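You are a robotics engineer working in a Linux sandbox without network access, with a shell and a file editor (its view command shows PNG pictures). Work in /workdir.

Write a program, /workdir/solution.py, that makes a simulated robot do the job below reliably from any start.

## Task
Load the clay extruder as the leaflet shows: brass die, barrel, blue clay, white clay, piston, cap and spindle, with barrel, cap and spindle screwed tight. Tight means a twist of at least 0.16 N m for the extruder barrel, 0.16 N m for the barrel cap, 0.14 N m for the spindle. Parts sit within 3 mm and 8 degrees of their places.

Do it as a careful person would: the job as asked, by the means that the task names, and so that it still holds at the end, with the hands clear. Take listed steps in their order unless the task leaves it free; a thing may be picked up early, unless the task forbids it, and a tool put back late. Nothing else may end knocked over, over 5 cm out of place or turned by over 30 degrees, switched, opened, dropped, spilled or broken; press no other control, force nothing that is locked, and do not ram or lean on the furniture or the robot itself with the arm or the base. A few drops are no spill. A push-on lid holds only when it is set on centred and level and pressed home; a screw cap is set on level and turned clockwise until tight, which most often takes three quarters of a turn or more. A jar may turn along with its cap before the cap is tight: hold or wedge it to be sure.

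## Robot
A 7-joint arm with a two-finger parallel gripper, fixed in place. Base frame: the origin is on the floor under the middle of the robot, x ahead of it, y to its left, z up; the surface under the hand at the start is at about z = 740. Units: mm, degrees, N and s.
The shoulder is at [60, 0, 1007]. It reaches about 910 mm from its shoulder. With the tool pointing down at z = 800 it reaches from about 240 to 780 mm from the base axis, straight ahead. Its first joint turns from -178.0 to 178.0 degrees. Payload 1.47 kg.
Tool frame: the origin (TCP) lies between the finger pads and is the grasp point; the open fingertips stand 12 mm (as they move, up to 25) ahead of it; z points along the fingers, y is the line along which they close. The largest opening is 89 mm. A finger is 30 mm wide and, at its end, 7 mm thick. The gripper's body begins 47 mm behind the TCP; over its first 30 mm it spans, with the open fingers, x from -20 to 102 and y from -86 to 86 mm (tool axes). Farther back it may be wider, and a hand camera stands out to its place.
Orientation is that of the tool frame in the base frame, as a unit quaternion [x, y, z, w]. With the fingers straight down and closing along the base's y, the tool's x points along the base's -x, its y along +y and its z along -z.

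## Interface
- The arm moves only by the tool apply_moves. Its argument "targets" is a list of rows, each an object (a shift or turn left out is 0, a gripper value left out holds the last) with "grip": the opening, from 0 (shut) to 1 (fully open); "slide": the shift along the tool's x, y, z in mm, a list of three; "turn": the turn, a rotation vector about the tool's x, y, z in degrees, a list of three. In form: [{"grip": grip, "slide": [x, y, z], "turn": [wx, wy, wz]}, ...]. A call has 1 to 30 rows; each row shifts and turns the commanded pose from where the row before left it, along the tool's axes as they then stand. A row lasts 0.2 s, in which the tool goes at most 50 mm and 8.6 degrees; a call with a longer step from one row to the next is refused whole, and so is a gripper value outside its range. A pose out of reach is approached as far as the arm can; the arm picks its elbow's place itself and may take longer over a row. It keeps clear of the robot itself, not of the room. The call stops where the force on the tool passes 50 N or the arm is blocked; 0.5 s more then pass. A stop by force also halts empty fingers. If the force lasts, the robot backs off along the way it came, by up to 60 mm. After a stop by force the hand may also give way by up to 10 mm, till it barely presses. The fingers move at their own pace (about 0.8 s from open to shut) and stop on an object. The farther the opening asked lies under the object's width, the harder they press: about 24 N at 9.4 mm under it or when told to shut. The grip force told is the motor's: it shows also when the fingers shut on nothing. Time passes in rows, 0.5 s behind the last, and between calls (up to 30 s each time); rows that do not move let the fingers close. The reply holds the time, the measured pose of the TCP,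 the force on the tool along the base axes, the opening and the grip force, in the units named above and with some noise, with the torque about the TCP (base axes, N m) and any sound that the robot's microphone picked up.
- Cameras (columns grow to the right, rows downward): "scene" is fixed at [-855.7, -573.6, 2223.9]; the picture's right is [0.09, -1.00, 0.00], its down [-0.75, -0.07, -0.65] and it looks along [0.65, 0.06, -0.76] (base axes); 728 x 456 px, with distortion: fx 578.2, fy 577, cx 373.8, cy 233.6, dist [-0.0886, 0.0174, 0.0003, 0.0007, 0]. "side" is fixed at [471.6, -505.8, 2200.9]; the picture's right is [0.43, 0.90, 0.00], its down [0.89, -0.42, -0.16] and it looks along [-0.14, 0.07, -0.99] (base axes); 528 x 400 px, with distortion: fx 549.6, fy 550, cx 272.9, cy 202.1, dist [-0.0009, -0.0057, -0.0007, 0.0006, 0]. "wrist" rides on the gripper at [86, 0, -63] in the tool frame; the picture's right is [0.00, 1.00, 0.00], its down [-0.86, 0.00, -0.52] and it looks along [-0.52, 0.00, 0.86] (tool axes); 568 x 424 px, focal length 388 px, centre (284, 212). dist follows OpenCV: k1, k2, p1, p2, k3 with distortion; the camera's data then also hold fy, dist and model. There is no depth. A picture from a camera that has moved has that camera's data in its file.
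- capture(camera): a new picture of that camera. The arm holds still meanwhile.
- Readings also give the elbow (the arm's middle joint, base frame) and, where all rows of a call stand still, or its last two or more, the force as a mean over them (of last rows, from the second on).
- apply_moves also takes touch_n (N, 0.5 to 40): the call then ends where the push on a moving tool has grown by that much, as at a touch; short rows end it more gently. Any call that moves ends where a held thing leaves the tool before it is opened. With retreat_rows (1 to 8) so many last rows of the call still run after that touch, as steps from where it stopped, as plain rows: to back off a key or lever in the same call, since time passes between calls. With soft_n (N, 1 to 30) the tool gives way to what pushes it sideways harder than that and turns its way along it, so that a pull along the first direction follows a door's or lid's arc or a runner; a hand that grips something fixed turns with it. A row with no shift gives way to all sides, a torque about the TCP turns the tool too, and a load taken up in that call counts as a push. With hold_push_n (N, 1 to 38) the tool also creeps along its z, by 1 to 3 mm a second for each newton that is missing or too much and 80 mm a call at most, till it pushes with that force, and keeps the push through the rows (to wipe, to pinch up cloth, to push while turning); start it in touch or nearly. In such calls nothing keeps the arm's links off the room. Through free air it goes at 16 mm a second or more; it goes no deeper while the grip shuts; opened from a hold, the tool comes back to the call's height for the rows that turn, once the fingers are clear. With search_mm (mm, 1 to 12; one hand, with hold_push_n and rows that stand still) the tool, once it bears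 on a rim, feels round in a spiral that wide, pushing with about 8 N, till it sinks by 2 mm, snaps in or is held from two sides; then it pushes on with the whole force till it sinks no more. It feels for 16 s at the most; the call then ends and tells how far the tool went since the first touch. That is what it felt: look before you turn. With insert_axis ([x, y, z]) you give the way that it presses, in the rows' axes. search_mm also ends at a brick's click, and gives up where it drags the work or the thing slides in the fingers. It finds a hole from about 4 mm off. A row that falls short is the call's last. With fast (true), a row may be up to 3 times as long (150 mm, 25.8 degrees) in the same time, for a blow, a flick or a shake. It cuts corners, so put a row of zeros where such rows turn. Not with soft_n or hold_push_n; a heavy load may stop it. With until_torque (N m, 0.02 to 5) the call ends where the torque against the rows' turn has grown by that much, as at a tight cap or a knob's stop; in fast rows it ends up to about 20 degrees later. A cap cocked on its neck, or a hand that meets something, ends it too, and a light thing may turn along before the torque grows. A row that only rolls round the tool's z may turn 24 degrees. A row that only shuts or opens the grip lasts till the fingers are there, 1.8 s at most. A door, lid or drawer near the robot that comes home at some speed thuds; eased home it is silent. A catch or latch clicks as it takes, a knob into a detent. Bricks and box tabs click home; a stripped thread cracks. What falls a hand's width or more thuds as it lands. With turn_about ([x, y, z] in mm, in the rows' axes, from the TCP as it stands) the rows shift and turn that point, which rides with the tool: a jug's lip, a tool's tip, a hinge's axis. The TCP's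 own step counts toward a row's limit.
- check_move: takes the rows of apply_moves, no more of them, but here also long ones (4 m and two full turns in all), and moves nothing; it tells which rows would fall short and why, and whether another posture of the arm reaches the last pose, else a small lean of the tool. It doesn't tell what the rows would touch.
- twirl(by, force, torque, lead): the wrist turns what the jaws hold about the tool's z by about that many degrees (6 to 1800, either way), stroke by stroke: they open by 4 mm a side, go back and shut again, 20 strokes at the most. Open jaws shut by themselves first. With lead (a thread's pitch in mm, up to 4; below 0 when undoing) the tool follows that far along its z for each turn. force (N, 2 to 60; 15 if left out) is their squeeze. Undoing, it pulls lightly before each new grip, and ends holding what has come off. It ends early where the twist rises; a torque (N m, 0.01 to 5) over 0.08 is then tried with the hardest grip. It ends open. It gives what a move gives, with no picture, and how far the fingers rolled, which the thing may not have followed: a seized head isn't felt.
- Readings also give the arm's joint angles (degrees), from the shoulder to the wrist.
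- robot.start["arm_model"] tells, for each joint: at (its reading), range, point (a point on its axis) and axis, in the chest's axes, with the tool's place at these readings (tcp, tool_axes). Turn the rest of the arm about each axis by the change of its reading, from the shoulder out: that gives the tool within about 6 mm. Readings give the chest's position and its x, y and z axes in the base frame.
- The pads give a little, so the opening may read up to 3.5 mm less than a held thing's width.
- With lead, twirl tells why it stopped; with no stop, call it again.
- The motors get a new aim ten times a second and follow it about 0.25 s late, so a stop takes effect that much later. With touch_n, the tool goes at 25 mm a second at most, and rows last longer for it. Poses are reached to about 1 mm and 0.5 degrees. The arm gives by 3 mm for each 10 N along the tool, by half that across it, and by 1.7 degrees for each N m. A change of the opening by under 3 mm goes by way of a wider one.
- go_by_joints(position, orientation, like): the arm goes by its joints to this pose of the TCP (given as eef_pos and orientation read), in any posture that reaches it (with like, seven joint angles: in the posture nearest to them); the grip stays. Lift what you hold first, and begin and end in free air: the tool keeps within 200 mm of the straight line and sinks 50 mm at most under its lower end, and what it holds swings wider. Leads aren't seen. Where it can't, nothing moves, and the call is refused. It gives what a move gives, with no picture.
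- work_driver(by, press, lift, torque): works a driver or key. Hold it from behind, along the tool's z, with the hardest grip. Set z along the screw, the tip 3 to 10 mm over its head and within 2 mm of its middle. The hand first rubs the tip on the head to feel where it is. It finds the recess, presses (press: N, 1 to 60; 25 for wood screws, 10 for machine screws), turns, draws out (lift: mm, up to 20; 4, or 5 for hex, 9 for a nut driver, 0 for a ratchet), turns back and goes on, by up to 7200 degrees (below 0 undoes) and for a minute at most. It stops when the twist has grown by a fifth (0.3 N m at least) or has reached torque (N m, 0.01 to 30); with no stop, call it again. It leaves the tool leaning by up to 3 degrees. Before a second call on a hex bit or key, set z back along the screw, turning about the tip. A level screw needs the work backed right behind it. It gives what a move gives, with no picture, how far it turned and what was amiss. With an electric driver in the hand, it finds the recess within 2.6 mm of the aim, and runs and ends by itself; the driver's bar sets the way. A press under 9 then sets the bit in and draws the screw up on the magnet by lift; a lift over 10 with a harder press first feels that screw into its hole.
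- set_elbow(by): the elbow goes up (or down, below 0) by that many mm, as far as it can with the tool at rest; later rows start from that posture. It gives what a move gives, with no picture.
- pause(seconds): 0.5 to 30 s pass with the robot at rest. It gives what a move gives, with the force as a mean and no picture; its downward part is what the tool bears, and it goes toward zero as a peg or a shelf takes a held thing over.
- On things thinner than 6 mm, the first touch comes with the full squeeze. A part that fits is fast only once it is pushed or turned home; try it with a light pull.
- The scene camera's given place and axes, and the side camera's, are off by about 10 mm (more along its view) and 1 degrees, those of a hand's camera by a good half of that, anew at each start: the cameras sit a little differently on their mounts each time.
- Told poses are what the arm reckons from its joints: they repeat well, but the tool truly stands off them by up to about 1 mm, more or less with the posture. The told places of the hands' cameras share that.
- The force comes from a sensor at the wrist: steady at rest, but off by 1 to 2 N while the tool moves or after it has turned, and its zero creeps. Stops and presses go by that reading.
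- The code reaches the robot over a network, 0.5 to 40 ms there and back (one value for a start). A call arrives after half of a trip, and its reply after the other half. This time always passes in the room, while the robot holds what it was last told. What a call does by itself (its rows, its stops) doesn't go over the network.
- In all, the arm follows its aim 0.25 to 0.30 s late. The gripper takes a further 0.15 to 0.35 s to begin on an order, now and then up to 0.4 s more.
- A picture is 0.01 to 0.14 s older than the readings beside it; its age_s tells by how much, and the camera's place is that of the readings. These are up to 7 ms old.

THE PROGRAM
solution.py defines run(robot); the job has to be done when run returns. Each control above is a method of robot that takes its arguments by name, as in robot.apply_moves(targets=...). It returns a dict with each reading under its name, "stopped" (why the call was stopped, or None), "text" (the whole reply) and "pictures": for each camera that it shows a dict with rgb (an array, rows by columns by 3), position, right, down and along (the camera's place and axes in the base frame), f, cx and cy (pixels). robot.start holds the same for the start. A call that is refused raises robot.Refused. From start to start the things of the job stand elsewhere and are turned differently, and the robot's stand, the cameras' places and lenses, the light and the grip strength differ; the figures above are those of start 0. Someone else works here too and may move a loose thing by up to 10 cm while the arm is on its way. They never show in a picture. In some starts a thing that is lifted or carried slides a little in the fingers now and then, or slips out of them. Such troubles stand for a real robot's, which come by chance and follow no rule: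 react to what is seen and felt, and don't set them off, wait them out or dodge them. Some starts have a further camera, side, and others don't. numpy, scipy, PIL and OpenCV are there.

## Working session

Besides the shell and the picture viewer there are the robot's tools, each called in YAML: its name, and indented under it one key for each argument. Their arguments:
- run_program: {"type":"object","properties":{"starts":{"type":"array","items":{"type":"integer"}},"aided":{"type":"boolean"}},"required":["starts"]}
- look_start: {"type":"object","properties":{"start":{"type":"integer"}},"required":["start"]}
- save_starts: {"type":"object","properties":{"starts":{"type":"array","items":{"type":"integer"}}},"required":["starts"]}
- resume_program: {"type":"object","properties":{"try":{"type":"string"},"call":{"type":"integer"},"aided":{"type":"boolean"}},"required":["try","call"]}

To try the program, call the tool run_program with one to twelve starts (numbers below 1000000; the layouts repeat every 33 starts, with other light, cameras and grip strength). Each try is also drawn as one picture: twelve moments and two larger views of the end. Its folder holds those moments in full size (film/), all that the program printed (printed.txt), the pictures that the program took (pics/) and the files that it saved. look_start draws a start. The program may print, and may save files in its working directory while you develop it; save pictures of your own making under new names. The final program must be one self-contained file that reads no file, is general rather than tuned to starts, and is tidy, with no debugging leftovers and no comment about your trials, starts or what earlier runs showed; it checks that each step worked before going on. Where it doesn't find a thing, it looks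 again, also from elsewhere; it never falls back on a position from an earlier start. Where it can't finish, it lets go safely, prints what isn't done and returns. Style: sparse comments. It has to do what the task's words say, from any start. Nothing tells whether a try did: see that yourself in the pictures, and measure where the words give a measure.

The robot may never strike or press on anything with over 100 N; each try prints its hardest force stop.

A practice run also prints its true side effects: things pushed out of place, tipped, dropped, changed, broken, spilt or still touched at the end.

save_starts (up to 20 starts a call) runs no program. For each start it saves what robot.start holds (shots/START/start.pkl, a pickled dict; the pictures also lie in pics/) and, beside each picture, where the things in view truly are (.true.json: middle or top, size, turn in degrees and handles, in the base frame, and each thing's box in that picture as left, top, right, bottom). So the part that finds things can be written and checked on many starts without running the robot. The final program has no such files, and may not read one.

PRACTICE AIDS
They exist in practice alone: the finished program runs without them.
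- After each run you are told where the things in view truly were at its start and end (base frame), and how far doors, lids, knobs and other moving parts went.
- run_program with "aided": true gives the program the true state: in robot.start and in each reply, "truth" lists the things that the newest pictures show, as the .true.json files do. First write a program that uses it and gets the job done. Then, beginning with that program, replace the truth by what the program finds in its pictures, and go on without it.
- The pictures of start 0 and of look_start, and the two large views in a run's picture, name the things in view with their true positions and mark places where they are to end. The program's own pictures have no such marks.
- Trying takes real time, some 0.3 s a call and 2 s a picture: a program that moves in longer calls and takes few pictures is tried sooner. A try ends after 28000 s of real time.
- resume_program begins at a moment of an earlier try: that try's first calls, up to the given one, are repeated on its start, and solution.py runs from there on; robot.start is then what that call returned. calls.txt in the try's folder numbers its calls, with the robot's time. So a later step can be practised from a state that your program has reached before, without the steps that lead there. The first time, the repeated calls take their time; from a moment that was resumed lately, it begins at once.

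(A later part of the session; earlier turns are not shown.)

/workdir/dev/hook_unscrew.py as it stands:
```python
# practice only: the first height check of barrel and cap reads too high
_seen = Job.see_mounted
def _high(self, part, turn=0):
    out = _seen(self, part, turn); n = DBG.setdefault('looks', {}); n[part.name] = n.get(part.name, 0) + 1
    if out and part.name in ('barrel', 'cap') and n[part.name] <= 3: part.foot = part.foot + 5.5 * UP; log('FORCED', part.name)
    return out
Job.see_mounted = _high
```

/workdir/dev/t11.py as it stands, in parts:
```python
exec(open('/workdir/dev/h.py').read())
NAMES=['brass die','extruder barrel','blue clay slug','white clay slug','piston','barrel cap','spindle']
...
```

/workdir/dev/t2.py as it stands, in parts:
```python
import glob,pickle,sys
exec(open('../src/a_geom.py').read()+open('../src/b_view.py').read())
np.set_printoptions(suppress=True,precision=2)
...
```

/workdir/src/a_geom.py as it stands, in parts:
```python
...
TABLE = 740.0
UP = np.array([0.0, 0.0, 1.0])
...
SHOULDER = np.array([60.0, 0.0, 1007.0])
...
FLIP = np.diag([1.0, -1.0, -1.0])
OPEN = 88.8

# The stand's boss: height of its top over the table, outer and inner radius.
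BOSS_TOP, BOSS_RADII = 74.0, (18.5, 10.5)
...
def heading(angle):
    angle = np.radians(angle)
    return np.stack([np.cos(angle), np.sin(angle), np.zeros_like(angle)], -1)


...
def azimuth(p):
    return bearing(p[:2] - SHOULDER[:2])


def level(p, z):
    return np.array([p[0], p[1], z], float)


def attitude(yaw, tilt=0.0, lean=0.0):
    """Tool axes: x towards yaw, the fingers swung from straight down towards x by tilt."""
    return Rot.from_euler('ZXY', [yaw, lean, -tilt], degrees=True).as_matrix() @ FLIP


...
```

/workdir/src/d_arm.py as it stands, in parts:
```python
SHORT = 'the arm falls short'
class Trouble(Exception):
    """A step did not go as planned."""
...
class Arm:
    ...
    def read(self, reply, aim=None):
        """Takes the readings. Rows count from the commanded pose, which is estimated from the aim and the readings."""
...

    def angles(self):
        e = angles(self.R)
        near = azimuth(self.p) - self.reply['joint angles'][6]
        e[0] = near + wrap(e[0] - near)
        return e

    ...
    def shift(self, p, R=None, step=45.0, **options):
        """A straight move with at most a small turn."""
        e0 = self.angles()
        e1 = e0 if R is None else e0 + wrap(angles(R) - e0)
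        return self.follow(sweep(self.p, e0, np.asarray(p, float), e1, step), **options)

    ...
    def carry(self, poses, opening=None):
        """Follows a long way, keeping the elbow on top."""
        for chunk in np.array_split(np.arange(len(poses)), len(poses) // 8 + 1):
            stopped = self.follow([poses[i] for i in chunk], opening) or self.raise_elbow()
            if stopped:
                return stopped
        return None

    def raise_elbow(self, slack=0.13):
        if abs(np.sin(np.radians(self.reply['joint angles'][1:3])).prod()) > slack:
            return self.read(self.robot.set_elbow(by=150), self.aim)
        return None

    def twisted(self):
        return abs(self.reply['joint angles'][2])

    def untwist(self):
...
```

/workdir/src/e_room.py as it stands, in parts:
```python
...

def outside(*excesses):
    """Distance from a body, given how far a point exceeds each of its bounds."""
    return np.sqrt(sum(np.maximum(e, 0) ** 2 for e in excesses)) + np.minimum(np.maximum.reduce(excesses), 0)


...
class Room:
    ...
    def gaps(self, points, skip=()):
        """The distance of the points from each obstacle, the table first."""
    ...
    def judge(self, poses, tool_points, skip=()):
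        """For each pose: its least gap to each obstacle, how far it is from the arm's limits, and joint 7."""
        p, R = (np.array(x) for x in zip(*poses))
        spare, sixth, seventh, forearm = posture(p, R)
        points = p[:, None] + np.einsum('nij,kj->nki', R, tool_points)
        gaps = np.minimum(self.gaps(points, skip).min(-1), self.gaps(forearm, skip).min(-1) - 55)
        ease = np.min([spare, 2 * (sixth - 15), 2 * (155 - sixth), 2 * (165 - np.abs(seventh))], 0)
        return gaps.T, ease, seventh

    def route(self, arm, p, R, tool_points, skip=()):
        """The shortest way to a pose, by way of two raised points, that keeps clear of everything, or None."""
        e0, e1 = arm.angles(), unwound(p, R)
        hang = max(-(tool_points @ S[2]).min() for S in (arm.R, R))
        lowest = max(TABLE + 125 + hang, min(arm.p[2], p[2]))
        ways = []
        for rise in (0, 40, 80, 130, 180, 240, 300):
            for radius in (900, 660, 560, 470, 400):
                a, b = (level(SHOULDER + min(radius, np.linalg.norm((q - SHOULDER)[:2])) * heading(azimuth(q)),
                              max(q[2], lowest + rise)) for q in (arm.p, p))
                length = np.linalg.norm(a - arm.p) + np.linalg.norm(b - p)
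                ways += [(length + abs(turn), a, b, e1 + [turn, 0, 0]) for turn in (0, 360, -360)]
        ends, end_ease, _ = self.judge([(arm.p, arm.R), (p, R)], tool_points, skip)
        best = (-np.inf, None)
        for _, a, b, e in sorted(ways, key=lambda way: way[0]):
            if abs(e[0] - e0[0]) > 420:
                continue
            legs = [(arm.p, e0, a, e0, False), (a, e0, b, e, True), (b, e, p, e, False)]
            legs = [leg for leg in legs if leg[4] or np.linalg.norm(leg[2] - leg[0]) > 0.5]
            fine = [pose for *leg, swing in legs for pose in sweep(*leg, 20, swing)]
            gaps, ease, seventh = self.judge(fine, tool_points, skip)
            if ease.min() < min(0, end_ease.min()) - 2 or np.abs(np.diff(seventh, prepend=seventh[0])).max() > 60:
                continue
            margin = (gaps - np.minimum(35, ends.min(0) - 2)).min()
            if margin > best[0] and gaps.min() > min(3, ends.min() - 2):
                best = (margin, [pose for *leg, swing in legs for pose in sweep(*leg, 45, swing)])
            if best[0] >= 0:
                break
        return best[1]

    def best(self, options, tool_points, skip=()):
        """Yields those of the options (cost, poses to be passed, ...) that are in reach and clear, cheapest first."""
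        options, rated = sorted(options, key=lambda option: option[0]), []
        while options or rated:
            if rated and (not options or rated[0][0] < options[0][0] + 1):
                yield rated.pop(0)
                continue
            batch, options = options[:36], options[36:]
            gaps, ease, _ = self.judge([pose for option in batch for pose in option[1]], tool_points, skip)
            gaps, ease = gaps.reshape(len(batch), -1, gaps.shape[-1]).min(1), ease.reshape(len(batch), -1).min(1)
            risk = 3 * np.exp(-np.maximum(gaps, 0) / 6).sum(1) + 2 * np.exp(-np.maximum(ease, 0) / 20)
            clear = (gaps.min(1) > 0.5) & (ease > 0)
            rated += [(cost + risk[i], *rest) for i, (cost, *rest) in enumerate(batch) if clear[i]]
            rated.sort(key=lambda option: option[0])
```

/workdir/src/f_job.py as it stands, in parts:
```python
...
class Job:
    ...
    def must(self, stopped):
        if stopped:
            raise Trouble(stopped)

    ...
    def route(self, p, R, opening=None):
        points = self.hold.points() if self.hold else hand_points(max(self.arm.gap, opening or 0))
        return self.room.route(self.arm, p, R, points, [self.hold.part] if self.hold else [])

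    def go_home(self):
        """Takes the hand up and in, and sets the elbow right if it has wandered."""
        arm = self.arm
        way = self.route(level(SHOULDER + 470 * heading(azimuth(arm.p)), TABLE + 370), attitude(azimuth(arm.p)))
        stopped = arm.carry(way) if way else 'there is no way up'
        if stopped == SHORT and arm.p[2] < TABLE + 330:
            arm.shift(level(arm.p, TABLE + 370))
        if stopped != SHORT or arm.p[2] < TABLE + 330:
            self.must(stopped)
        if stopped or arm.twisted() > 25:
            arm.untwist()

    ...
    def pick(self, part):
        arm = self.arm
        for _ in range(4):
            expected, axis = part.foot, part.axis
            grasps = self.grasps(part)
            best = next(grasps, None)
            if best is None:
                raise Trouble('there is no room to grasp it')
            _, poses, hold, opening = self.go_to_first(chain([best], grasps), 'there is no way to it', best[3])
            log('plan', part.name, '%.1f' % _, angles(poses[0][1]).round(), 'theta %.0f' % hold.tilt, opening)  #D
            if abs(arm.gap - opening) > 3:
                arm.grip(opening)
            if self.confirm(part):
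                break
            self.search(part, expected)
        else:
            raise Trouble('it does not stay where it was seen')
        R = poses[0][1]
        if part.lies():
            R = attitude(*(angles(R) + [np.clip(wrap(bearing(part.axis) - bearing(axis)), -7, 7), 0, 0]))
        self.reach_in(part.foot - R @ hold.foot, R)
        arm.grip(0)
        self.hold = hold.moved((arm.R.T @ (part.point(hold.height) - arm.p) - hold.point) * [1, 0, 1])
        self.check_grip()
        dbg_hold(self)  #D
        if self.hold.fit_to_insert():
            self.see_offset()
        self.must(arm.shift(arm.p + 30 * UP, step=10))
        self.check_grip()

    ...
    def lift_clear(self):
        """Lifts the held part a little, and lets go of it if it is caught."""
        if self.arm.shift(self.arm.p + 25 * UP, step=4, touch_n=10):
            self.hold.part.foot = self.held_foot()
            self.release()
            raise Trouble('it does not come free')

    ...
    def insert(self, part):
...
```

```bash
cd /workdir && for s in 5 9; do echo "== $s"; sed -n '/^untwirl/,$p' runs/033_start$s/log.txt | grep -v 'picture' | sed 's/ F \[/ F[/; s/{.out of reach.*/OOR/; s/  */ /g' | cut -c1-165 | head -44; done
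```

```text
== 5
untwirl -901.0 None
 . #167 t445 [476.4 413.8 912.2] [-134.8 -0.3 -0. ] F[-0.9 0.4 -2.5] gap 39.9 j [ 9 33 46 92 -25 66 -165] STOP it has come off its thread and is still held 
untwirl -360.0 it has come off its thread and is still held
 . #168 t446 [476.4 413.7 912. ] [-134.8 -0.3 -0. ] F[-0.8 0.5 -2.4] gap 39.9 j [ 9 33 46 92 -25 66 -165] 
TROUBLE barrel it sits too high
 . #169 t448 [476.1 413.7 937.9] [-134.8 -0.3 -0. ] F[ 0. 0. -1.6] gap 39.9 j [ 9 31 46 90 -24 69 -166] 
 . #170 t451 [486.5 393.6 956.6] [-103.3 -0.2 -0.1] F[-0.1 0. -1.6] gap 39.9 j [ -4 87 117 84 -90 117 -175] OOR
 . #171 t453 [487.2 392.5 957.1] [-103.3 -0.2 -0.1] F[-0.2 0.1 -1.6] gap 39.9 j [ -4 87 117 84 -90 117 -175] OOR
 . #172 t454 [487.8 392.2 965.6] [-103.3 -0.3 -0. ] F[-0.1 0. -1.6] gap 39.9 j [ -2 89 121 83 -92 120 -176] OOR
TROUBLE barrel the arm falls short
 . #173 t455 [487.8 390.9 974.9] [-103.8 -0.2 -0.1] F[ 0.2 -0.2 -1.6] gap 39.9 j [ -4 84 117 82 -88 117 -175] OOR
 . #174 t456 [487.9 390.8 975. ] [-103.8 -0.2 -0.1] F[ 0.3 -0.3 0.1] gap 55.5 j [ -4 84 117 82 -88 117 -175] 
 . #175 t457 [488.4 390.4 983. ] [-104.3 -0.2 -0.1] F[-0.1 0.1 0.2] gap 55.5 j [ -3 83 117 81 -87 118 -175] OOR
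TROUBLE barrel the arm falls short
 . #176 t458 [488.4 390.4 983. ] [-104.3 -0.2 -0.1] F[0.4 0.1 0.2] gap 55.5 j [ -3 83 117 81 -87 118 -175] OOR
 . #177 t459 [489.2 388. 991.3] [-104.8 0.3 -0.4] F[0.3 0.4 0. ] gap 55.5 j [ -3 82 118 80 -86 119 -175] OOR
TROUBLE barrel the arm falls short
 . #178 t460 [489.2 388. 991.3] [-104.8 0.4 -0.3] F[0.4 0.5 0.1] gap 55.5 j [ -3 82 118 80 -86 119 -175] OOR
 . #179 t460 [ 489.7 387.4 1000.5] [-104.7 -0.1 -0.8] F[0. 0.3 0.1] gap 55.5 j [ -2 83 120 78 -87 120 -176] OOR
TROUBLE barrel the arm falls short
 . #180 t461 [ 489.9 387.2 1000.6] [-104.8 -0.1 -0.8] F[0.1 0. 0.1] gap 55.5 j [ -2 83 120 78 -87 120 -176] OOR
 . #181 t462 [ 490. 385.6 1006.7] [-105.3 0. -0.7] F[ 0.5 0.1 -0.3] gap 55.5 j [ -1 82 120 78 -87 121 -175] OOR
TROUBLE barrel the arm falls short
 . #182 t463 [ 489.9 385.7 1007.2] [-105.3 0. -0.7] F[ 0.2 0. -0.3] gap 55.5 j [ -1 82 120 78 -87 121 -175] OOR
 . #183 t464 [ 490.5 385.4 1012.2] [-105.5 0.2 -0.9] F[ 0.1 -0.2 -0.1] gap 55.5 j [ 0 82 122 76 -88 122 -175] OOR
TROUBLE barrel the arm falls short
FAILED Traceback (most recent call last):
 File "solution.py", line 1509, in run
 job.load(part)
 ~~~~~~~~^^^^^^
 File "solution.py", line 1492, in load
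 raise Trouble(failure)
<run_path>.Trouble: the arm falls short

 . #184 t464 [ 490.6 385.3 1011.8] [-105.5 0.2 -0.9] F[ 0. -0.4 -0.2] gap 55.5 j [ 0 82 121 76 -88 122 -175] OOR
 . #185 t465 [ 489.9 384.6 1016.8] [-105.5 0.2 -1. ] F[ 0.2 -0.1 -0.4] gap 55.5 j [ 0 81 122 76 -88 123 -176] OOR
== 9
untwirl -721.0 None
 . #130 t364 [513.5 378.5 912.8] [-139.4 -0. 0. ] F[-0.4 -0.4 -2. ] gap 40.0 j [ 6 33 44 91 -24 66 -166] STOP it has come off its thread and is still held 
untwirl -540.0 it has come off its thread and is still held
 . #131 t365 [513.5 378.5 912.6] [-139.4 -0. 0. ] F[-0.5 -0.1 -1.7] gap 40.0 j [ 6 33 44 91 -24 66 -166] 
TROUBLE barrel it sits too high
 . #132 t367 [513.3 378.6 937.9] [-139.4 -0. 0. ] F[ 0. -0.1 -1.6] gap 40.0 j [ 6 32 45 88 -23 70 -166] 
 . #133 t369 [541.4 341.5 957. ] [-111.9 -0.1 -0.1] F[ 0.1 0.1 -1.2] gap 40.0 j [ -11 82 111 81 -84 112 -176] OOR
 . #134 t370 [540.1 342.1 956.8] [-111.8 -0.1 -0.1] F[ 0. -0.2 -1.6] gap 40.0 j [ -11 82 111 81 -84 112 -175] OOR
 . #135 t371 [540.5 341.5 971.3] [-112.2 0. -0.2] F[ 0. -0.2 -1.5] gap 40.0 j [ -9 84 116 80 -88 116 -175] OOR
TROUBLE barrel the arm falls short
 . #136 t372 [540.8 340.6 978.5] [-112.3 0. -0.2] F[ 0. 0.1 -1.5] gap 40.0 j [ -8 84 118 79 -89 118 -175] OOR
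 . #137 t373 [540.8 340.6 978.8] [-112.3 0. -0.2] F[-0.3 -0.1 0. ] gap 56.1 j [ -8 84 118 79 -89 118 -175] {'heard': 'thud'} 
 . #138 t374 [541.6 339.5 984.7] [-112.8 0.2 -0.4] F[ 0. -0.4 0. ] gap 56.1 j [ -8 83 118 77 -88 119 -175] OOR
TROUBLE barrel the arm falls short
 . #139 t375 [541.3 339.5 985. ] [-112.8 0.2 -0.4] F[-0.1 -0.2 -0.1] gap 56.1 j [ -8 83 118 77 -88 119 -175] OOR
 . #140 t376 [541.4 338.2 992. ] [-112.8 0.2 -0.4] F[ 0.1 0. -0.1] gap 56.1 j [ -8 82 118 76 -88 119 -176] OOR
TROUBLE barrel the arm falls short
 . #141 t377 [541.5 338.1 991.7] [-112.8 0.2 -0.4] F[ 0.1 -0.1 0.1] gap 56.1 j [ -8 82 118 76 -88 119 -176] OOR
 . #142 t378 [541.6 338.5 996.4] [-113.3 0.2 -0.4] F[ 0.6 -0.2 0.1] gap 56.1 j [ -7 82 118 76 -88 119 -175] OOR
TROUBLE barrel the arm falls short
 . #143 t379 [541.7 338.5 996.4] [-113.3 0.2 -0.4] F[0.1 0. 0.1] gap 56.1 j [ -7 82 118 76 -88 119 -175] OOR
 . #144 t379 [ 541.2 337. 1001.4] [-113.3 0.2 -0.4] F[0.1 0.2 0.4] gap 56.1 j [ -7 81 118 75 -87 120 -175] OOR
TROUBLE barrel the arm falls short
 . #145 t380 [ 541.2 337. 1001.5] [-113.3 0.2 -0.4] F[ 0.2 -0.2 0. ] gap 56.1 j [ -7 81 118 75 -87 120 -175] OOR
 . #146 t381 [ 542.3 335.8 1007.2] [-113.8 0.2 -1.1] F[-0.2 0. 0.1] gap 56.1 j [ -7 80 118 74 -86 120 -176] OOR
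TROUBLE barrel the arm falls short
FAILED Traceback (most recent call last):
 File "solution.py", line 1509, in run
 job.load(part)
 ~~~~~~~~^^^^^^
 File "solution.py", line 1492, in load
 raise Trouble(failure)
<run_path>.Trouble: the arm falls short

 . #147 t382 [ 542.2 335.7 1007.1] [-113.8 0.2 -1.1] F[ 0. 0.2 -0.1] gap 56.1 j [ -7 80 118 74 -86 120 -176] OOR
 . #148 t383 [ 542.3 335.6 1012. ] [-113.8 0.2 -1.2] F[0.4 0.1 0.2] gap 56.1 j [ -6 81 120 73 -88 121 -176] OOR
```

```bash
cd /workdir && sed -n '/^FORCED/,$p' runs/033_start2/log.txt | grep -E '^(untwirl|TROUBLE|put down|twirl|plan|touch|searched)' | cut -c1-130 | head -60
```

```text
untwirl -691.0 None
untwirl -540.0 it has come off its thread and is still held
TROUBLE barrel it sits too high
put down barrel [  82.3 -540.2  745.7] [0. 0. 1.]
plan barrel 0.1 [-88.  -0.   0.] theta 0 57
touch barrel depth 4.5 of 5.0
twirl 1050.0 7 down 9.0 None
twirl 10.0 2 down 9.1 the twist at the wrist rose to the torque asked for
plan blue clay 1.4 [-34.  -0.   0.] theta 0 47
touch blue clay depth 8.9 of 9.6
plan white clay 5.0 [177. -24.   0.] theta -24 47
touch white clay depth 2.6 of 15.8
searched white clay depth 15.4
plan piston 1.7 [85. -0.  0.] theta 0 48
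touch piston depth 9.8 of 10.3
plan cap 2.2 [-179.   -0.    0.] theta 0 68
touch cap depth 0.1 of 5.0
searched cap depth 5.4
twirl 1050.0 7 down 7.7 None
twirl 10.0 2 down 8.0 the twist at the wrist rose to the torque asked for
untwirl -870.0 None
untwirl -360.0 it has come off its thread and is still held
TROUBLE cap it sits too high
put down cap [  82.2 -541.   747.9] [-0.  0.  1.]
plan cap 1.5 [-88.  -0.   0.] theta 0 68
TROUBLE cap stopped in row 6: the held thing left the tool; the commanded pose is now the measured one
plan cap 8.7 [-154.  -30.    0.] theta 150 68
TROUBLE cap stopped in row 1: the held thing left the tool; the commanded pose is now the measured one
plan cap 8.7 [-153.  -30.    0.] theta 150 68
put down cap [  69.8 -541.4  765.6] [1. 0. 0.]
plan cap 5.5 [  1. -30.   0.] theta 60 68
put down cap [  81.9 -541.1  742.1] [-0. -0.  1.]
plan cap 1.5 [-88.  -0.   0.] theta 0 68
touch cap depth -0.0 of 5.0
searched cap depth 5.0
twirl 1050.0 7 down 8.3 None
twirl 20.0 2 down 8.8 the twist at the wrist rose to the torque asked for
plan spindle 13.8 [ 48.  15. -12.] theta -75 67
twirl 1050.0 7 down 10.5 None
twirl 386.0 5 down 14.0 the twist at the wrist rose to the torque asked for
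```

```bash
cd /workdir && cat > /tmp/e.py <<'E'
import sys; sys.path.insert(0,'/workdir/dev'); from ed import ed
ed('e_room.py',
'''        """For each pose: its least gap to each obstacle, how far it is from the arm's limits, and joint 7."""''',
'''        """For each pose: its least gap to each obstacle, how far it is from the limits of reach, and joint 7."""''',
"""        ease = np.min([spare, 2 * (sixth - 15), 2 * (155 - sixth), 2 * (165 - np.abs(seventh))], 0)
        return gaps.T, ease, seventh
""",
"""        return gaps.T, np.min([spare, 2 * (sixth - 15), 2 * (155 - sixth)], 0), seventh
""",
"""            if ease.min() < min(0, end_ease.min()) - 2 or np.abs(np.diff(seventh, prepend=seventh[0])).max() > 60:
                continue
""",
"""            if ease.min() < min(0, end_ease.min()) - 2 or overwinds(arm.joint(7), seventh):
                continue
""",
"""            gaps, ease, _ = self.judge([pose for option in batch for pose in option[1]], tool_points, skip)
""",
"""            gaps, ease, seventh = self.judge([pose for option in batch for pose in option[1]], tool_points, skip)
            ease = np.minimum(ease, 2 * (ROLL - np.abs(seventh)))
""",
'''def outside(*excesses):''',
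'''def overwinds(now, seventh):
    """Whether joint 7, going from its present angle through these, would jump or be wound past its limit."""
    wound = np.unwrap(np.append(now, seventh), period=360)[1:]
    return (np.abs(np.diff(wound)) > 60).any() or np.abs(wound).max() > max(ROLL, abs(wound[0])) + 2 \\
        or abs(wound[-1]) > ROLL + 2


def outside(*excesses):''')
ed('e_room.py', '''    return (np.abs(np.diff(wound)) > 60).any() or np.abs(wound).max() > max(ROLL, abs(wound[0])) + 2 \\
        or abs(wound[-1]) > ROLL + 2
''', '''    limits = np.append(np.full(len(wound) - 1, max(ROLL, abs(wound[0]))), ROLL)
    return (np.abs(np.diff(wound)) > 60).any() or (np.abs(wound) > limits + 2).any()
''')
ed('a_geom.py', "OPEN = 88.8\n", "OPEN = 88.8\nROLL = 165\n")
ed('d_arm.py',
"""    def angles(self):
        e = angles(self.R)
        near = azimuth(self.p) - self.reply['joint angles'][6]
""",
"""    def joint(self, number):
        return self.reply['joint angles'][number - 1]

    def angles(self):
        e = angles(self.R)
        near = azimuth(self.p) - self.joint(7)
""",
"if abs(np.sin(np.radians(self.reply['joint angles'][1:3])).prod()) > slack:",
"if abs(np.sin(np.radians([self.joint(2), self.joint(3)])).prod()) > slack:",
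"""        return abs(self.reply['joint angles'][2])
""",
"""        return abs(self.joint(3))

    def loosen(self):
        \"\"\"Rolls the last joint back from its limit, and raises the elbow and the hand.\"\"\"
        if abs(self.joint(7)) > ROLL:
            rows = [{'turn': [0, 0, -8 * float(np.sign(self.joint(7)))]}] * 6
            self.read(self.robot.apply_moves(targets=rows, touch_n=6))
        self.raise_elbow()
        self.shift(level(self.p, TABLE + 370))
""")
ed('f_job.py',
"""        way = self.route(level(SHOULDER + 470 * heading(azimuth(arm.p)), TABLE + 370), attitude(azimuth(arm.p)))
        stopped = arm.carry(way) if way else 'there is no way up'
        if stopped == SHORT and arm.p[2] < TABLE + 330:
            arm.shift(level(arm.p, TABLE + 370))
        if stopped != SHORT or arm.p[2] < TABLE + 330:
            self.must(stopped)
        if stopped or arm.twisted() > 25:
""",
"""        for _ in range(4):
            way = self.route(level(SHOULDER + 470 * heading(azimuth(arm.p)), TABLE + 370), attitude(azimuth(arm.p)))
            stopped = arm.carry(way) if way else SHORT
            self.must(stopped != SHORT and stopped)
            if arm.p[2] > TABLE + 330:
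                break
            arm.loosen()
        else:
            raise Trouble('there is no way up')
        if stopped or arm.twisted() > 25:
""",
"""        if self.arm.shift(self.arm.p + 25 * UP, step=4, touch_n=10):
""",
"""        if 'force' in (self.arm.shift(self.arm.p + 25 * UP, step=4, touch_n=10) or ''):
""")
E
python3 /tmp/e.py; cat dev/t11.py | head -30; grep -n "def go_home" -A18 src/f_job.py
```

```text
exec(open('/workdir/dev/h.py').read())
NAMES=['brass die','extruder barrel','blue clay slug','white clay slug','piston','barrel cap','spindle']
class Fake: pass
def teleport(self,poses,opening=None,**k):
    self.p,self.R=poses[-1]; self.aim=poses[-1]; self.reply={'joint angles':[0]*6+[posture(self.p[None],self.R[None])[2][0]]}
    if opening: self.gap=opening
    self.top=max(q[2] for q,_ in poses); self.n=len(poses)
Arm.follow=Arm.carry=teleport; Arm.grip=lambda s,o: setattr(s,'gap',o or job.want)
def _search(s,part,near):
    part.axis=unit(level(part.axis,0)); part.foot=level(part.foot,763)
Job.search=_search
Job.confirm=lambda s,p: True; Job.see_offset=Job.check_grip=lambda s: None
for k in map(int,sys.argv[1:]):
    d='/workdir/runs/015_start%d'%k
    V,b,T=survey(d); r=Fake(); r.start=pickle.load(open('/workdir/shots/%d/start.pkl'%k,'rb')); job=Job(r); job.boss=b
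    st=find_stand(V[:5],b); job.room=Room(st,Frame(st.world([-200,0,0]),st.yaw),564,job.parts); L=T['leaflet']; job.room.easel=Frame(np.array(L['centre'])-96.5*heading(L['yaw']+90),L['yaw']+90)
    R_=T['die rack']; job.room.rack=Frame(R_['centre'],R_['yaw']); job.room.other_dies=[level(T[n]['centre'],740) for n in('steel die','black die')]
    for p,n,l in zip(job.parts,NAMES,(24,105,27,27,22,30,88)):
        p.axis=-heading(T[n]['yaw']+90) if n=='spindle' else UP; p.foot=np.array(T[n]['centre'])-l/2*p.axis
        if n!='spindle': p.foot[2]=762 if n=='brass die' else 740
    print('---',k); job.arm.follow([(job.over(260),attitude(azimuth(b)))])
    for p in job.parts:
        t0=time.time(); job.want=p.width; out=[]; log=lambda *a: out.append(' '.join(map(str,a)))
        try:
            job.bring(p); _,poses=job.go_to_first(job.insertions(job.hold),'no insertion'); out.append('insert %s top %.0f'%(angles(poses[0][1])-[azimuth(b),0,0],job.arm.top))
            p.foot,p.axis=job.over(p.seat),UP; job.release()
            if p.pitch: job.take_from_above(p,p.hold,18); job.arm.shift(job.arm.p+60*UP)
            job.look=lambda: None; job.look_at(job.over(max(p.mouth,p.seat+p.face[0])),175,[31] if p.entry>p.shape.length else [0,15])
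            if p.name=='spindle' or 'theta 0' not in out[0] or len(out)>2: print('  ',' | '.join(out),'%.1fs'%(time.time()-t0))
        except Trouble as e: print('   TROUBLE',p.name,e,out); job.hold=None
147:    def go_home(self):
148-        """Takes the hand up and in, and sets the elbow right if it has wandered."""
149-        arm = self.arm
150-        for _ in range(4):
151-            way = self.route(level(SHOULDER + 470 * heading(azimuth(arm.p)), TABLE + 370), attitude(azimuth(arm.p)))
152-            stopped = arm.carry(way) if way else SHORT
153-            self.must(stopped != SHORT and stopped)
154-            if arm.p[2] > TABLE + 330:
155-                break
156-            arm.loosen()
157-        else:
158-            raise Trouble('there is no way up')
159-        if stopped or arm.twisted() > 25:
160-            arm.untwist()
161-
162-    def travel(self, p, R, opening=None):
163-        """Goes to a pose if there is a clear way and the arm gets there."""
164-        if self.arm.twisted() > (100 if self.hold else 70):
165-            self.go_home()
```

```bash
cd /workdir && python3 - <<'E'
import sys; sys.path.insert(0,'/workdir/dev'); from ed import ed
ed('d_arm.py', "        self.shift(level(self.p, TABLE + 370))\n", "        self.shift(level(self.p, TABLE + 370), touch_n=10)\n")
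E
python3 dev/t11.py 0 3 21 2>&1 | cut -c1-200; dev/mk.sh; cat dev/hook_unscrew.py >> solution.py
```

```text
--- 0
   plan white clay 4.8 [-134.  -16.    0.] theta -16 47 | insert [  0. -16.   0.] top 983 1.6s
   plan spindle 10.4 [-132.   30.    0.] theta -60 67 | insert [ 70. -60.   0.] top 1044 0.6s
--- 3
   plan white clay 5.5 [-157.  -24.    0.] theta -24 47 | insert [ 70. -24.   0.] top 984 1.6s
Traceback (most recent call last):
  File "/workdir/dev/t11.py", line 25, in <module>
    job.bring(p); _,poses=job.go_to_first(job.insertions(job.hold),'no insertion'); out.append('insert %s top %.0f'%(angles(poses[0][1])-[azimuth(b),0,0],job.arm.top))
    ~~~~~~~~~^^^
  File "/workdir/src/f_job.py", line 694, in bring
    self.put_down()
    ~~~~~~~~~~~~~^^
  File "/workdir/src/f_job.py", line 484, in put_down
    if not self.inspect(part):
           ~~~~~~~~~~~~^^^^^^
  File "/workdir/src/f_job.py", line 343, in inspect
    return self.find(part, self.look_round(point, 210, [0, 15, 31, 45]), part.rests, least, point, 40)
           ~~~~~~~~~^^^^^^^^^^^^^^^^^^^^^^^^^^^^^^^^^^^^^^^^^^^^^^^^^^^^^^^^^^^^^^^^^^^^^^^^^^^^^^^^^^
  File "/workdir/src/f_job.py", line 269, in find
    found = sorted((f for rest in rests for f in spot(part, views, grid, bare, free, *rest)), key=lambda f: -f[0])
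  File "/workdir/src/f_job.py", line 269, in <genexpr>
    found = sorted((f for rest in rests for f in spot(part, views, grid, bare, free, *rest)), key=lambda f: -f[0])
                                                 ~~~~^^^^^^^^^^^^^^^^^^^^^^^^^^^^^^^^^^^^^^
  File "/workdir/src/c_find.py", line 186, in spot
    colour = colour_map(part, views, grid, bare, z + 8 * lying, (slope, rest) != part.rests[0], lying)
  File "/workdir/src/c_find.py", line 143, in colour_map
    table, seen = grid.lay(view, TABLE)
                  ~~~~~~~~^^^^^^^^^^^^^
  File "/workdir/src/b_view.py", line 83, in lay
    uv = view.pixel(np.dstack([self.xy, np.full(self.xy.shape[:2], z)]))
         ^^^^^^^^^^
AttributeError: 'NoneType' object has no attribute 'pixel'
1575 solution.py
```

run_program:
  starts: [5,9,14,21,24]
  aided: true

```text
start 5: the program ran to its end; ended at 1504 s after 455 calls; force stops 0; side effects: none; picture: runs/034_start5/film.png
truly, at the start (base frame, mm): brass die middle [242.0, 619.0, 774.0], turned -26.0 degrees; blue clay slug middle [614.0, 218.0, 753.0], turned 4.0 degrees; white clay slug middle [417.0, 445.0, 753.0], turned -148.0 degrees; piston middle [441.0, 527.0, 751.0], turned -34.0 degrees; extruder barrel middle [292.0, 400.0, 792.0], turned -167.0 degrees; barrel cap middle [430.0, 300.0, 755.0], turned -130.0 degrees; spindle middle [519.0, 661.0, 763.0], turned -78.0 degrees; leaflet middle [767.0, 368.0, 873.0], turned -62.0 degrees; black die middle [286.0, 597.0, 774.0], turned -26.0 degrees; die rack middle [264.0, 608.0, 758.0], turned -26.0 degrees
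truly, at the end (base frame, mm): brass die middle [477.0, 414.0, 812.0], turned -135.0 degrees; blue clay slug middle [476.0, 413.0, 837.0], turned 56.0 degrees; white clay slug middle [477.0, 414.0, 864.0], turned 8.0 degrees; piston middle [478.0, 413.0, 889.0], turned -91.0 degrees; extruder barrel middle [477.0, 414.0, 853.0], turned -133.0 degrees; barrel cap middle [477.0, 414.0, 906.0], turned 87.0 degrees; spindle middle [477.0, 414.0, 945.0], turned -147.0 degrees; black die middle [286.0, 597.0, 774.0], turned -26.0 degrees

start 9: the program ran to its end; ended at 1672 s after 739 calls; force stops 0; side effects: none; picture: runs/034_start9/film.png
truly, at the start (base frame, mm): brass die middle [325.0, 534.0, 774.0], turned -48.0 degrees; blue clay slug middle [741.0, 91.0, 753.0], turned -35.0 degrees; white clay slug middle [312.0, 425.0, 753.0], turned -95.0 degrees; piston middle [184.0, 512.0, 751.0], turned -11.0 degrees; extruder barrel middle [607.0, 164.0, 792.0], turned -144.0 degrees; barrel cap middle [527.0, 307.0, 755.0], turned 131.0 degrees; spindle middle [638.0, 292.0, 763.0], turned -33.0 degrees; steel die middle [292.0, 571.0, 774.0], turned -48.0 degrees; black die middle [359.0, 497.0, 774.0], turned -48.0 degrees; die rack middle [342.0, 515.0, 758.0], turned -48.0 degrees
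truly, at the end (base frame, mm): brass die middle [512.0, 378.0, 812.0], turned -142.0 degrees; blue clay slug middle [558.0, 286.0, 753.0], turned 144.0 degrees; white clay slug middle [537.0, 333.0, 753.0], turned -23.0 degrees; piston middle [630.0, 194.0, 751.0], turned 17.0 degrees; extruder barrel middle [678.0, 94.0, 792.0], turned -148.0 degrees; barrel cap middle [678.0, 94.0, 855.0], turned 152.0 degrees; spindle middle [657.0, 281.0, 755.0], turned -44.0 degrees; black die middle [359.0, 497.0, 774.0], turned -48.0 degrees
Not done: cap, spindle. Stopped at the cap: it is not to be seen

start 14: the program ran to its end; ended at 1580 s after 510 calls; force stops 0; side effects: none; picture: runs/034_start14/film.png
truly, at the start (base frame, mm): brass die middle [298.0, 617.0, 774.0], turned -54.0 degrees; blue clay slug middle [465.0, 244.0, 753.0], turned 45.0 degrees; white clay slug middle [194.0, 339.0, 753.0], turned -110.0 degrees; piston middle [133.0, 443.0, 751.0], turned 9.0 degrees; extruder barrel middle [315.0, 281.0, 792.0], turned -122.0 degrees; barrel cap middle [318.0, 445.0, 755.0], turned 140.0 degrees; spindle middle [346.0, 117.0, 763.0], turned -42.0 degrees; black die middle [328.0, 576.0, 774.0], turned -54.0 degrees; steel die middle [269.0, 657.0, 774.0], turned -54.0 degrees; die rack middle [313.0, 596.0, 758.0], turned -54.0 degrees
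truly, at the end (base frame, mm): brass die middle [372.0, 308.0, 812.0], turned -138.0 degrees; blue clay slug middle [372.0, 307.0, 837.0], turned 108.0 degrees; white clay slug middle [372.0, 307.0, 864.0], turned -132.0 degrees; piston middle [372.0, 307.0, 889.0], turned -28.0 degrees; extruder barrel middle [371.0, 308.0, 853.0], turned -94.0 degrees; barrel cap middle [371.0, 308.0, 906.0], turned 117.0 degrees; spindle middle [371.0, 308.0, 945.0], turned -147.0 degrees; leaflet middle [635.0, 343.0, 873.0], turned -43.0 degrees; black die middle [328.0, 576.0, 774.0], turned -54.0 degrees; die rack middle [313.0, 596.0, 758.0], turned -54.0 degrees

start 21: the program ran to its end; ended at 1322 s after 459 calls; force stops 0; side effects: none; picture: runs/034_start21/film.png
truly, at the start (base frame, mm): brass die middle [410.0, 752.0, 774.0], turned -57.0 degrees; blue clay slug middle [578.0, 194.0, 753.0], turned -116.0 degrees; white clay slug middle [383.0, 445.0, 753.0], turned 109.0 degrees; piston middle [445.0, 508.0, 751.0], turned -142.0 degrees; extruder barrel middle [540.0, 363.0, 792.0], turned 28.0 degrees; barrel cap middle [736.0, 151.0, 755.0], turned 39.0 degrees; spindle middle [266.0, 557.0, 763.0], turned -104.0 degrees; leaflet middle [821.0, 345.0, 873.0], turned -39.0 degrees
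truly, at the end (base frame, mm): brass die middle [512.0, 449.0, 812.0], turned -46.0 degrees; blue clay slug middle [512.0, 450.0, 837.0], turned -89.0 degrees; white clay slug middle [512.0, 449.0, 864.0], turned 89.0 degrees; piston middle [512.0, 450.0, 889.0], turned -147.0 degrees; extruder barrel middle [513.0, 449.0, 853.0], turned -151.0 degrees; barrel cap middle [513.0, 449.0, 906.0], turned 71.0 degrees; spindle middle [512.0, 449.0, 945.0], turned -153.0 degrees

start 24: the program ran to its end; ended at 1190 s after 396 calls; force stops 0; side effects: none; picture: runs/034_start24/film.png
truly, at the start (base frame, mm): brass die middle [411.0, 462.0, 774.0], turned -28.0 degrees; blue clay slug middle [591.0, -24.0, 753.0], turned 179.0 degrees; white clay slug middle [475.0, 207.0, 753.0], turned -46.0 degrees; piston middle [332.0, 338.0, 751.0], turned -139.0 degrees; extruder barrel middle [644.0, 130.0, 792.0], turned 87.0 degrees; barrel cap middle [728.0, 82.0, 755.0], turned -130.0 degrees; spindle middle [383.0, 232.0, 763.0], turned -128.0 degrees; steel die middle [367.0, 485.0, 774.0], turned -28.0 degrees; black die middle [456.0, 439.0, 774.0], turned -28.0 degrees; die rack middle [433.0, 450.0, 758.0], turned -28.0 degrees
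truly, at the end (base frame, mm): brass die middle [513.0, 238.0, 812.0], turned 22.0 degrees; blue clay slug middle [513.0, 238.0, 837.0], turned -155.0 degrees; white clay slug middle [513.0, 237.0, 864.0], turned -92.0 degrees; piston middle [513.0, 237.0, 889.0], turned -170.0 degrees; extruder barrel middle [513.0, 237.0, 853.0], turned 101.0 degrees; barrel cap middle [513.0, 237.0, 906.0], turned -74.0 degrees; spindle middle [512.0, 237.0, 945.0], turned -153.0 degrees; black die middle [456.0, 439.0, 774.0], turned -28.0 degrees; die rack middle [433.0, 450.0, 758.0], turned -28.0 degrees; steel die middle [367.0, 485.0, 774.0], turned -28.0 degrees
```

```bash
cd /workdir; grep -E '^(untwirl|TROUBLE|put down|twirl|plan|FORCED|mounted (cap|barrel))' runs/034_start9/log.txt | cut -c1-120 | sed -n '1,60p' | uniq | tail -42; for s in 5 14 21 24; do echo "== $s"; grep -E '^(untwirl|TROUBLE)' runs/034_start$s/log.txt | cut -c1-90; done
```

```text
plan brass die 2.1 [134.  -0.   0.] theta 0 52
plan barrel 0.1 [17. -0.  0.] theta 0 57
twirl 1038.0 8 down 7.8 the twist at the wrist rose to the torque asked for
mounted barrel [ 0.1 -0.2 -0.5] edges 0.35 like 0.73
FORCED barrel
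mounted barrel [-0.2 -0.1  0.4] edges 0.33 like 0.73
FORCED barrel
mounted barrel [-0.  -0.   0.1] edges 0.31 like 0.77
FORCED barrel
untwirl -721.0 None
untwirl -540.0 it has come off its thread and is still held
TROUBLE barrel it sits too high
put down barrel [628.2 153.7 753.2] [-0.  0.  1.]
plan barrel 0.1 [15. -0.  0.] theta 0 57
twirl 1028.0 8 down 6.1 the twist at the wrist rose to the torque asked for
mounted barrel [ 0.1 -0.1 -0.8] edges 0.35 like 0.76
plan blue clay 1.1 [ 8. -0.  0.] theta 0 47
TROUBLE blue clay it is not in the fingers
plan blue clay 2.1 [10.  8.  0.] theta 8 47
plan white clay 0.9 [59. -0.  0.] theta 0 47
plan piston 0.7 [77. -0.  0.] theta 0 48
plan cap 4.5 [-77. -16.   0.] theta -16 68
twirl 1060.0 7 down 8.4 None
twirl 9.0 2 down 8.6 the twist at the wrist rose to the torque asked for
mounted cap [ 0.  -0.   0.7] edges 0.41 like 0.82
FORCED cap
mounted cap [-0.1 -0.   0.4] edges 0.46 like 0.98
FORCED cap
mounted cap [0.1 0.1 0.9] edges 0.41 like 0.94
FORCED cap
untwirl -900.0 None
untwirl -720.0 None
untwirl -720.0 it has come off its thread and is still held
TROUBLE cap it sits too high
put down cap [685.7  98.1 822.2] [-0.  0.  1.]
plan cap 8.7 [-81. -30.   0.] theta 150 68
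TROUBLE cap it is not to be seen
== 5
untwirl -721.0 None
untwirl -600.0 it has come off its thread and is still held
TROUBLE barrel it sits too high
TROUBLE barrel stopped in row 7: the held thing left the tool; the commanded pose is now t
TROUBLE blue clay it is not in the fingers
untwirl -900.0 None
untwirl -720.0 None
untwirl -720.0 None
TROUBLE cap it sits too high
== 14
untwirl -691.0 None
untwirl -540.0 it has come off its thread and is still held
TROUBLE barrel it sits too high
TROUBLE cap stopped in row 4: the held thing left the tool; the commanded pose is now the 
TROUBLE cap stopped in row 3: the held thing left the tool; the commanded pose is now the 
untwirl -870.0 None
untwirl -720.0 None
untwirl -720.0 None
TROUBLE cap it sits too high
== 21
untwirl -711.0 None
untwirl -720.0 it has come off its thread and is still held
TROUBLE barrel it sits too high
TROUBLE piston it is not in the fingers
untwirl -890.0 None
untwirl -360.0 it has come off its thread and is still held
TROUBLE cap it sits too high
== 24
untwirl -881.0 None
untwirl -360.0 it has come off its thread and is still held
TROUBLE barrel it sits too high
untwirl -880.0 None
untwirl -360.0 it has come off its thread and is still held
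TROUBLE cap it sits too high
```

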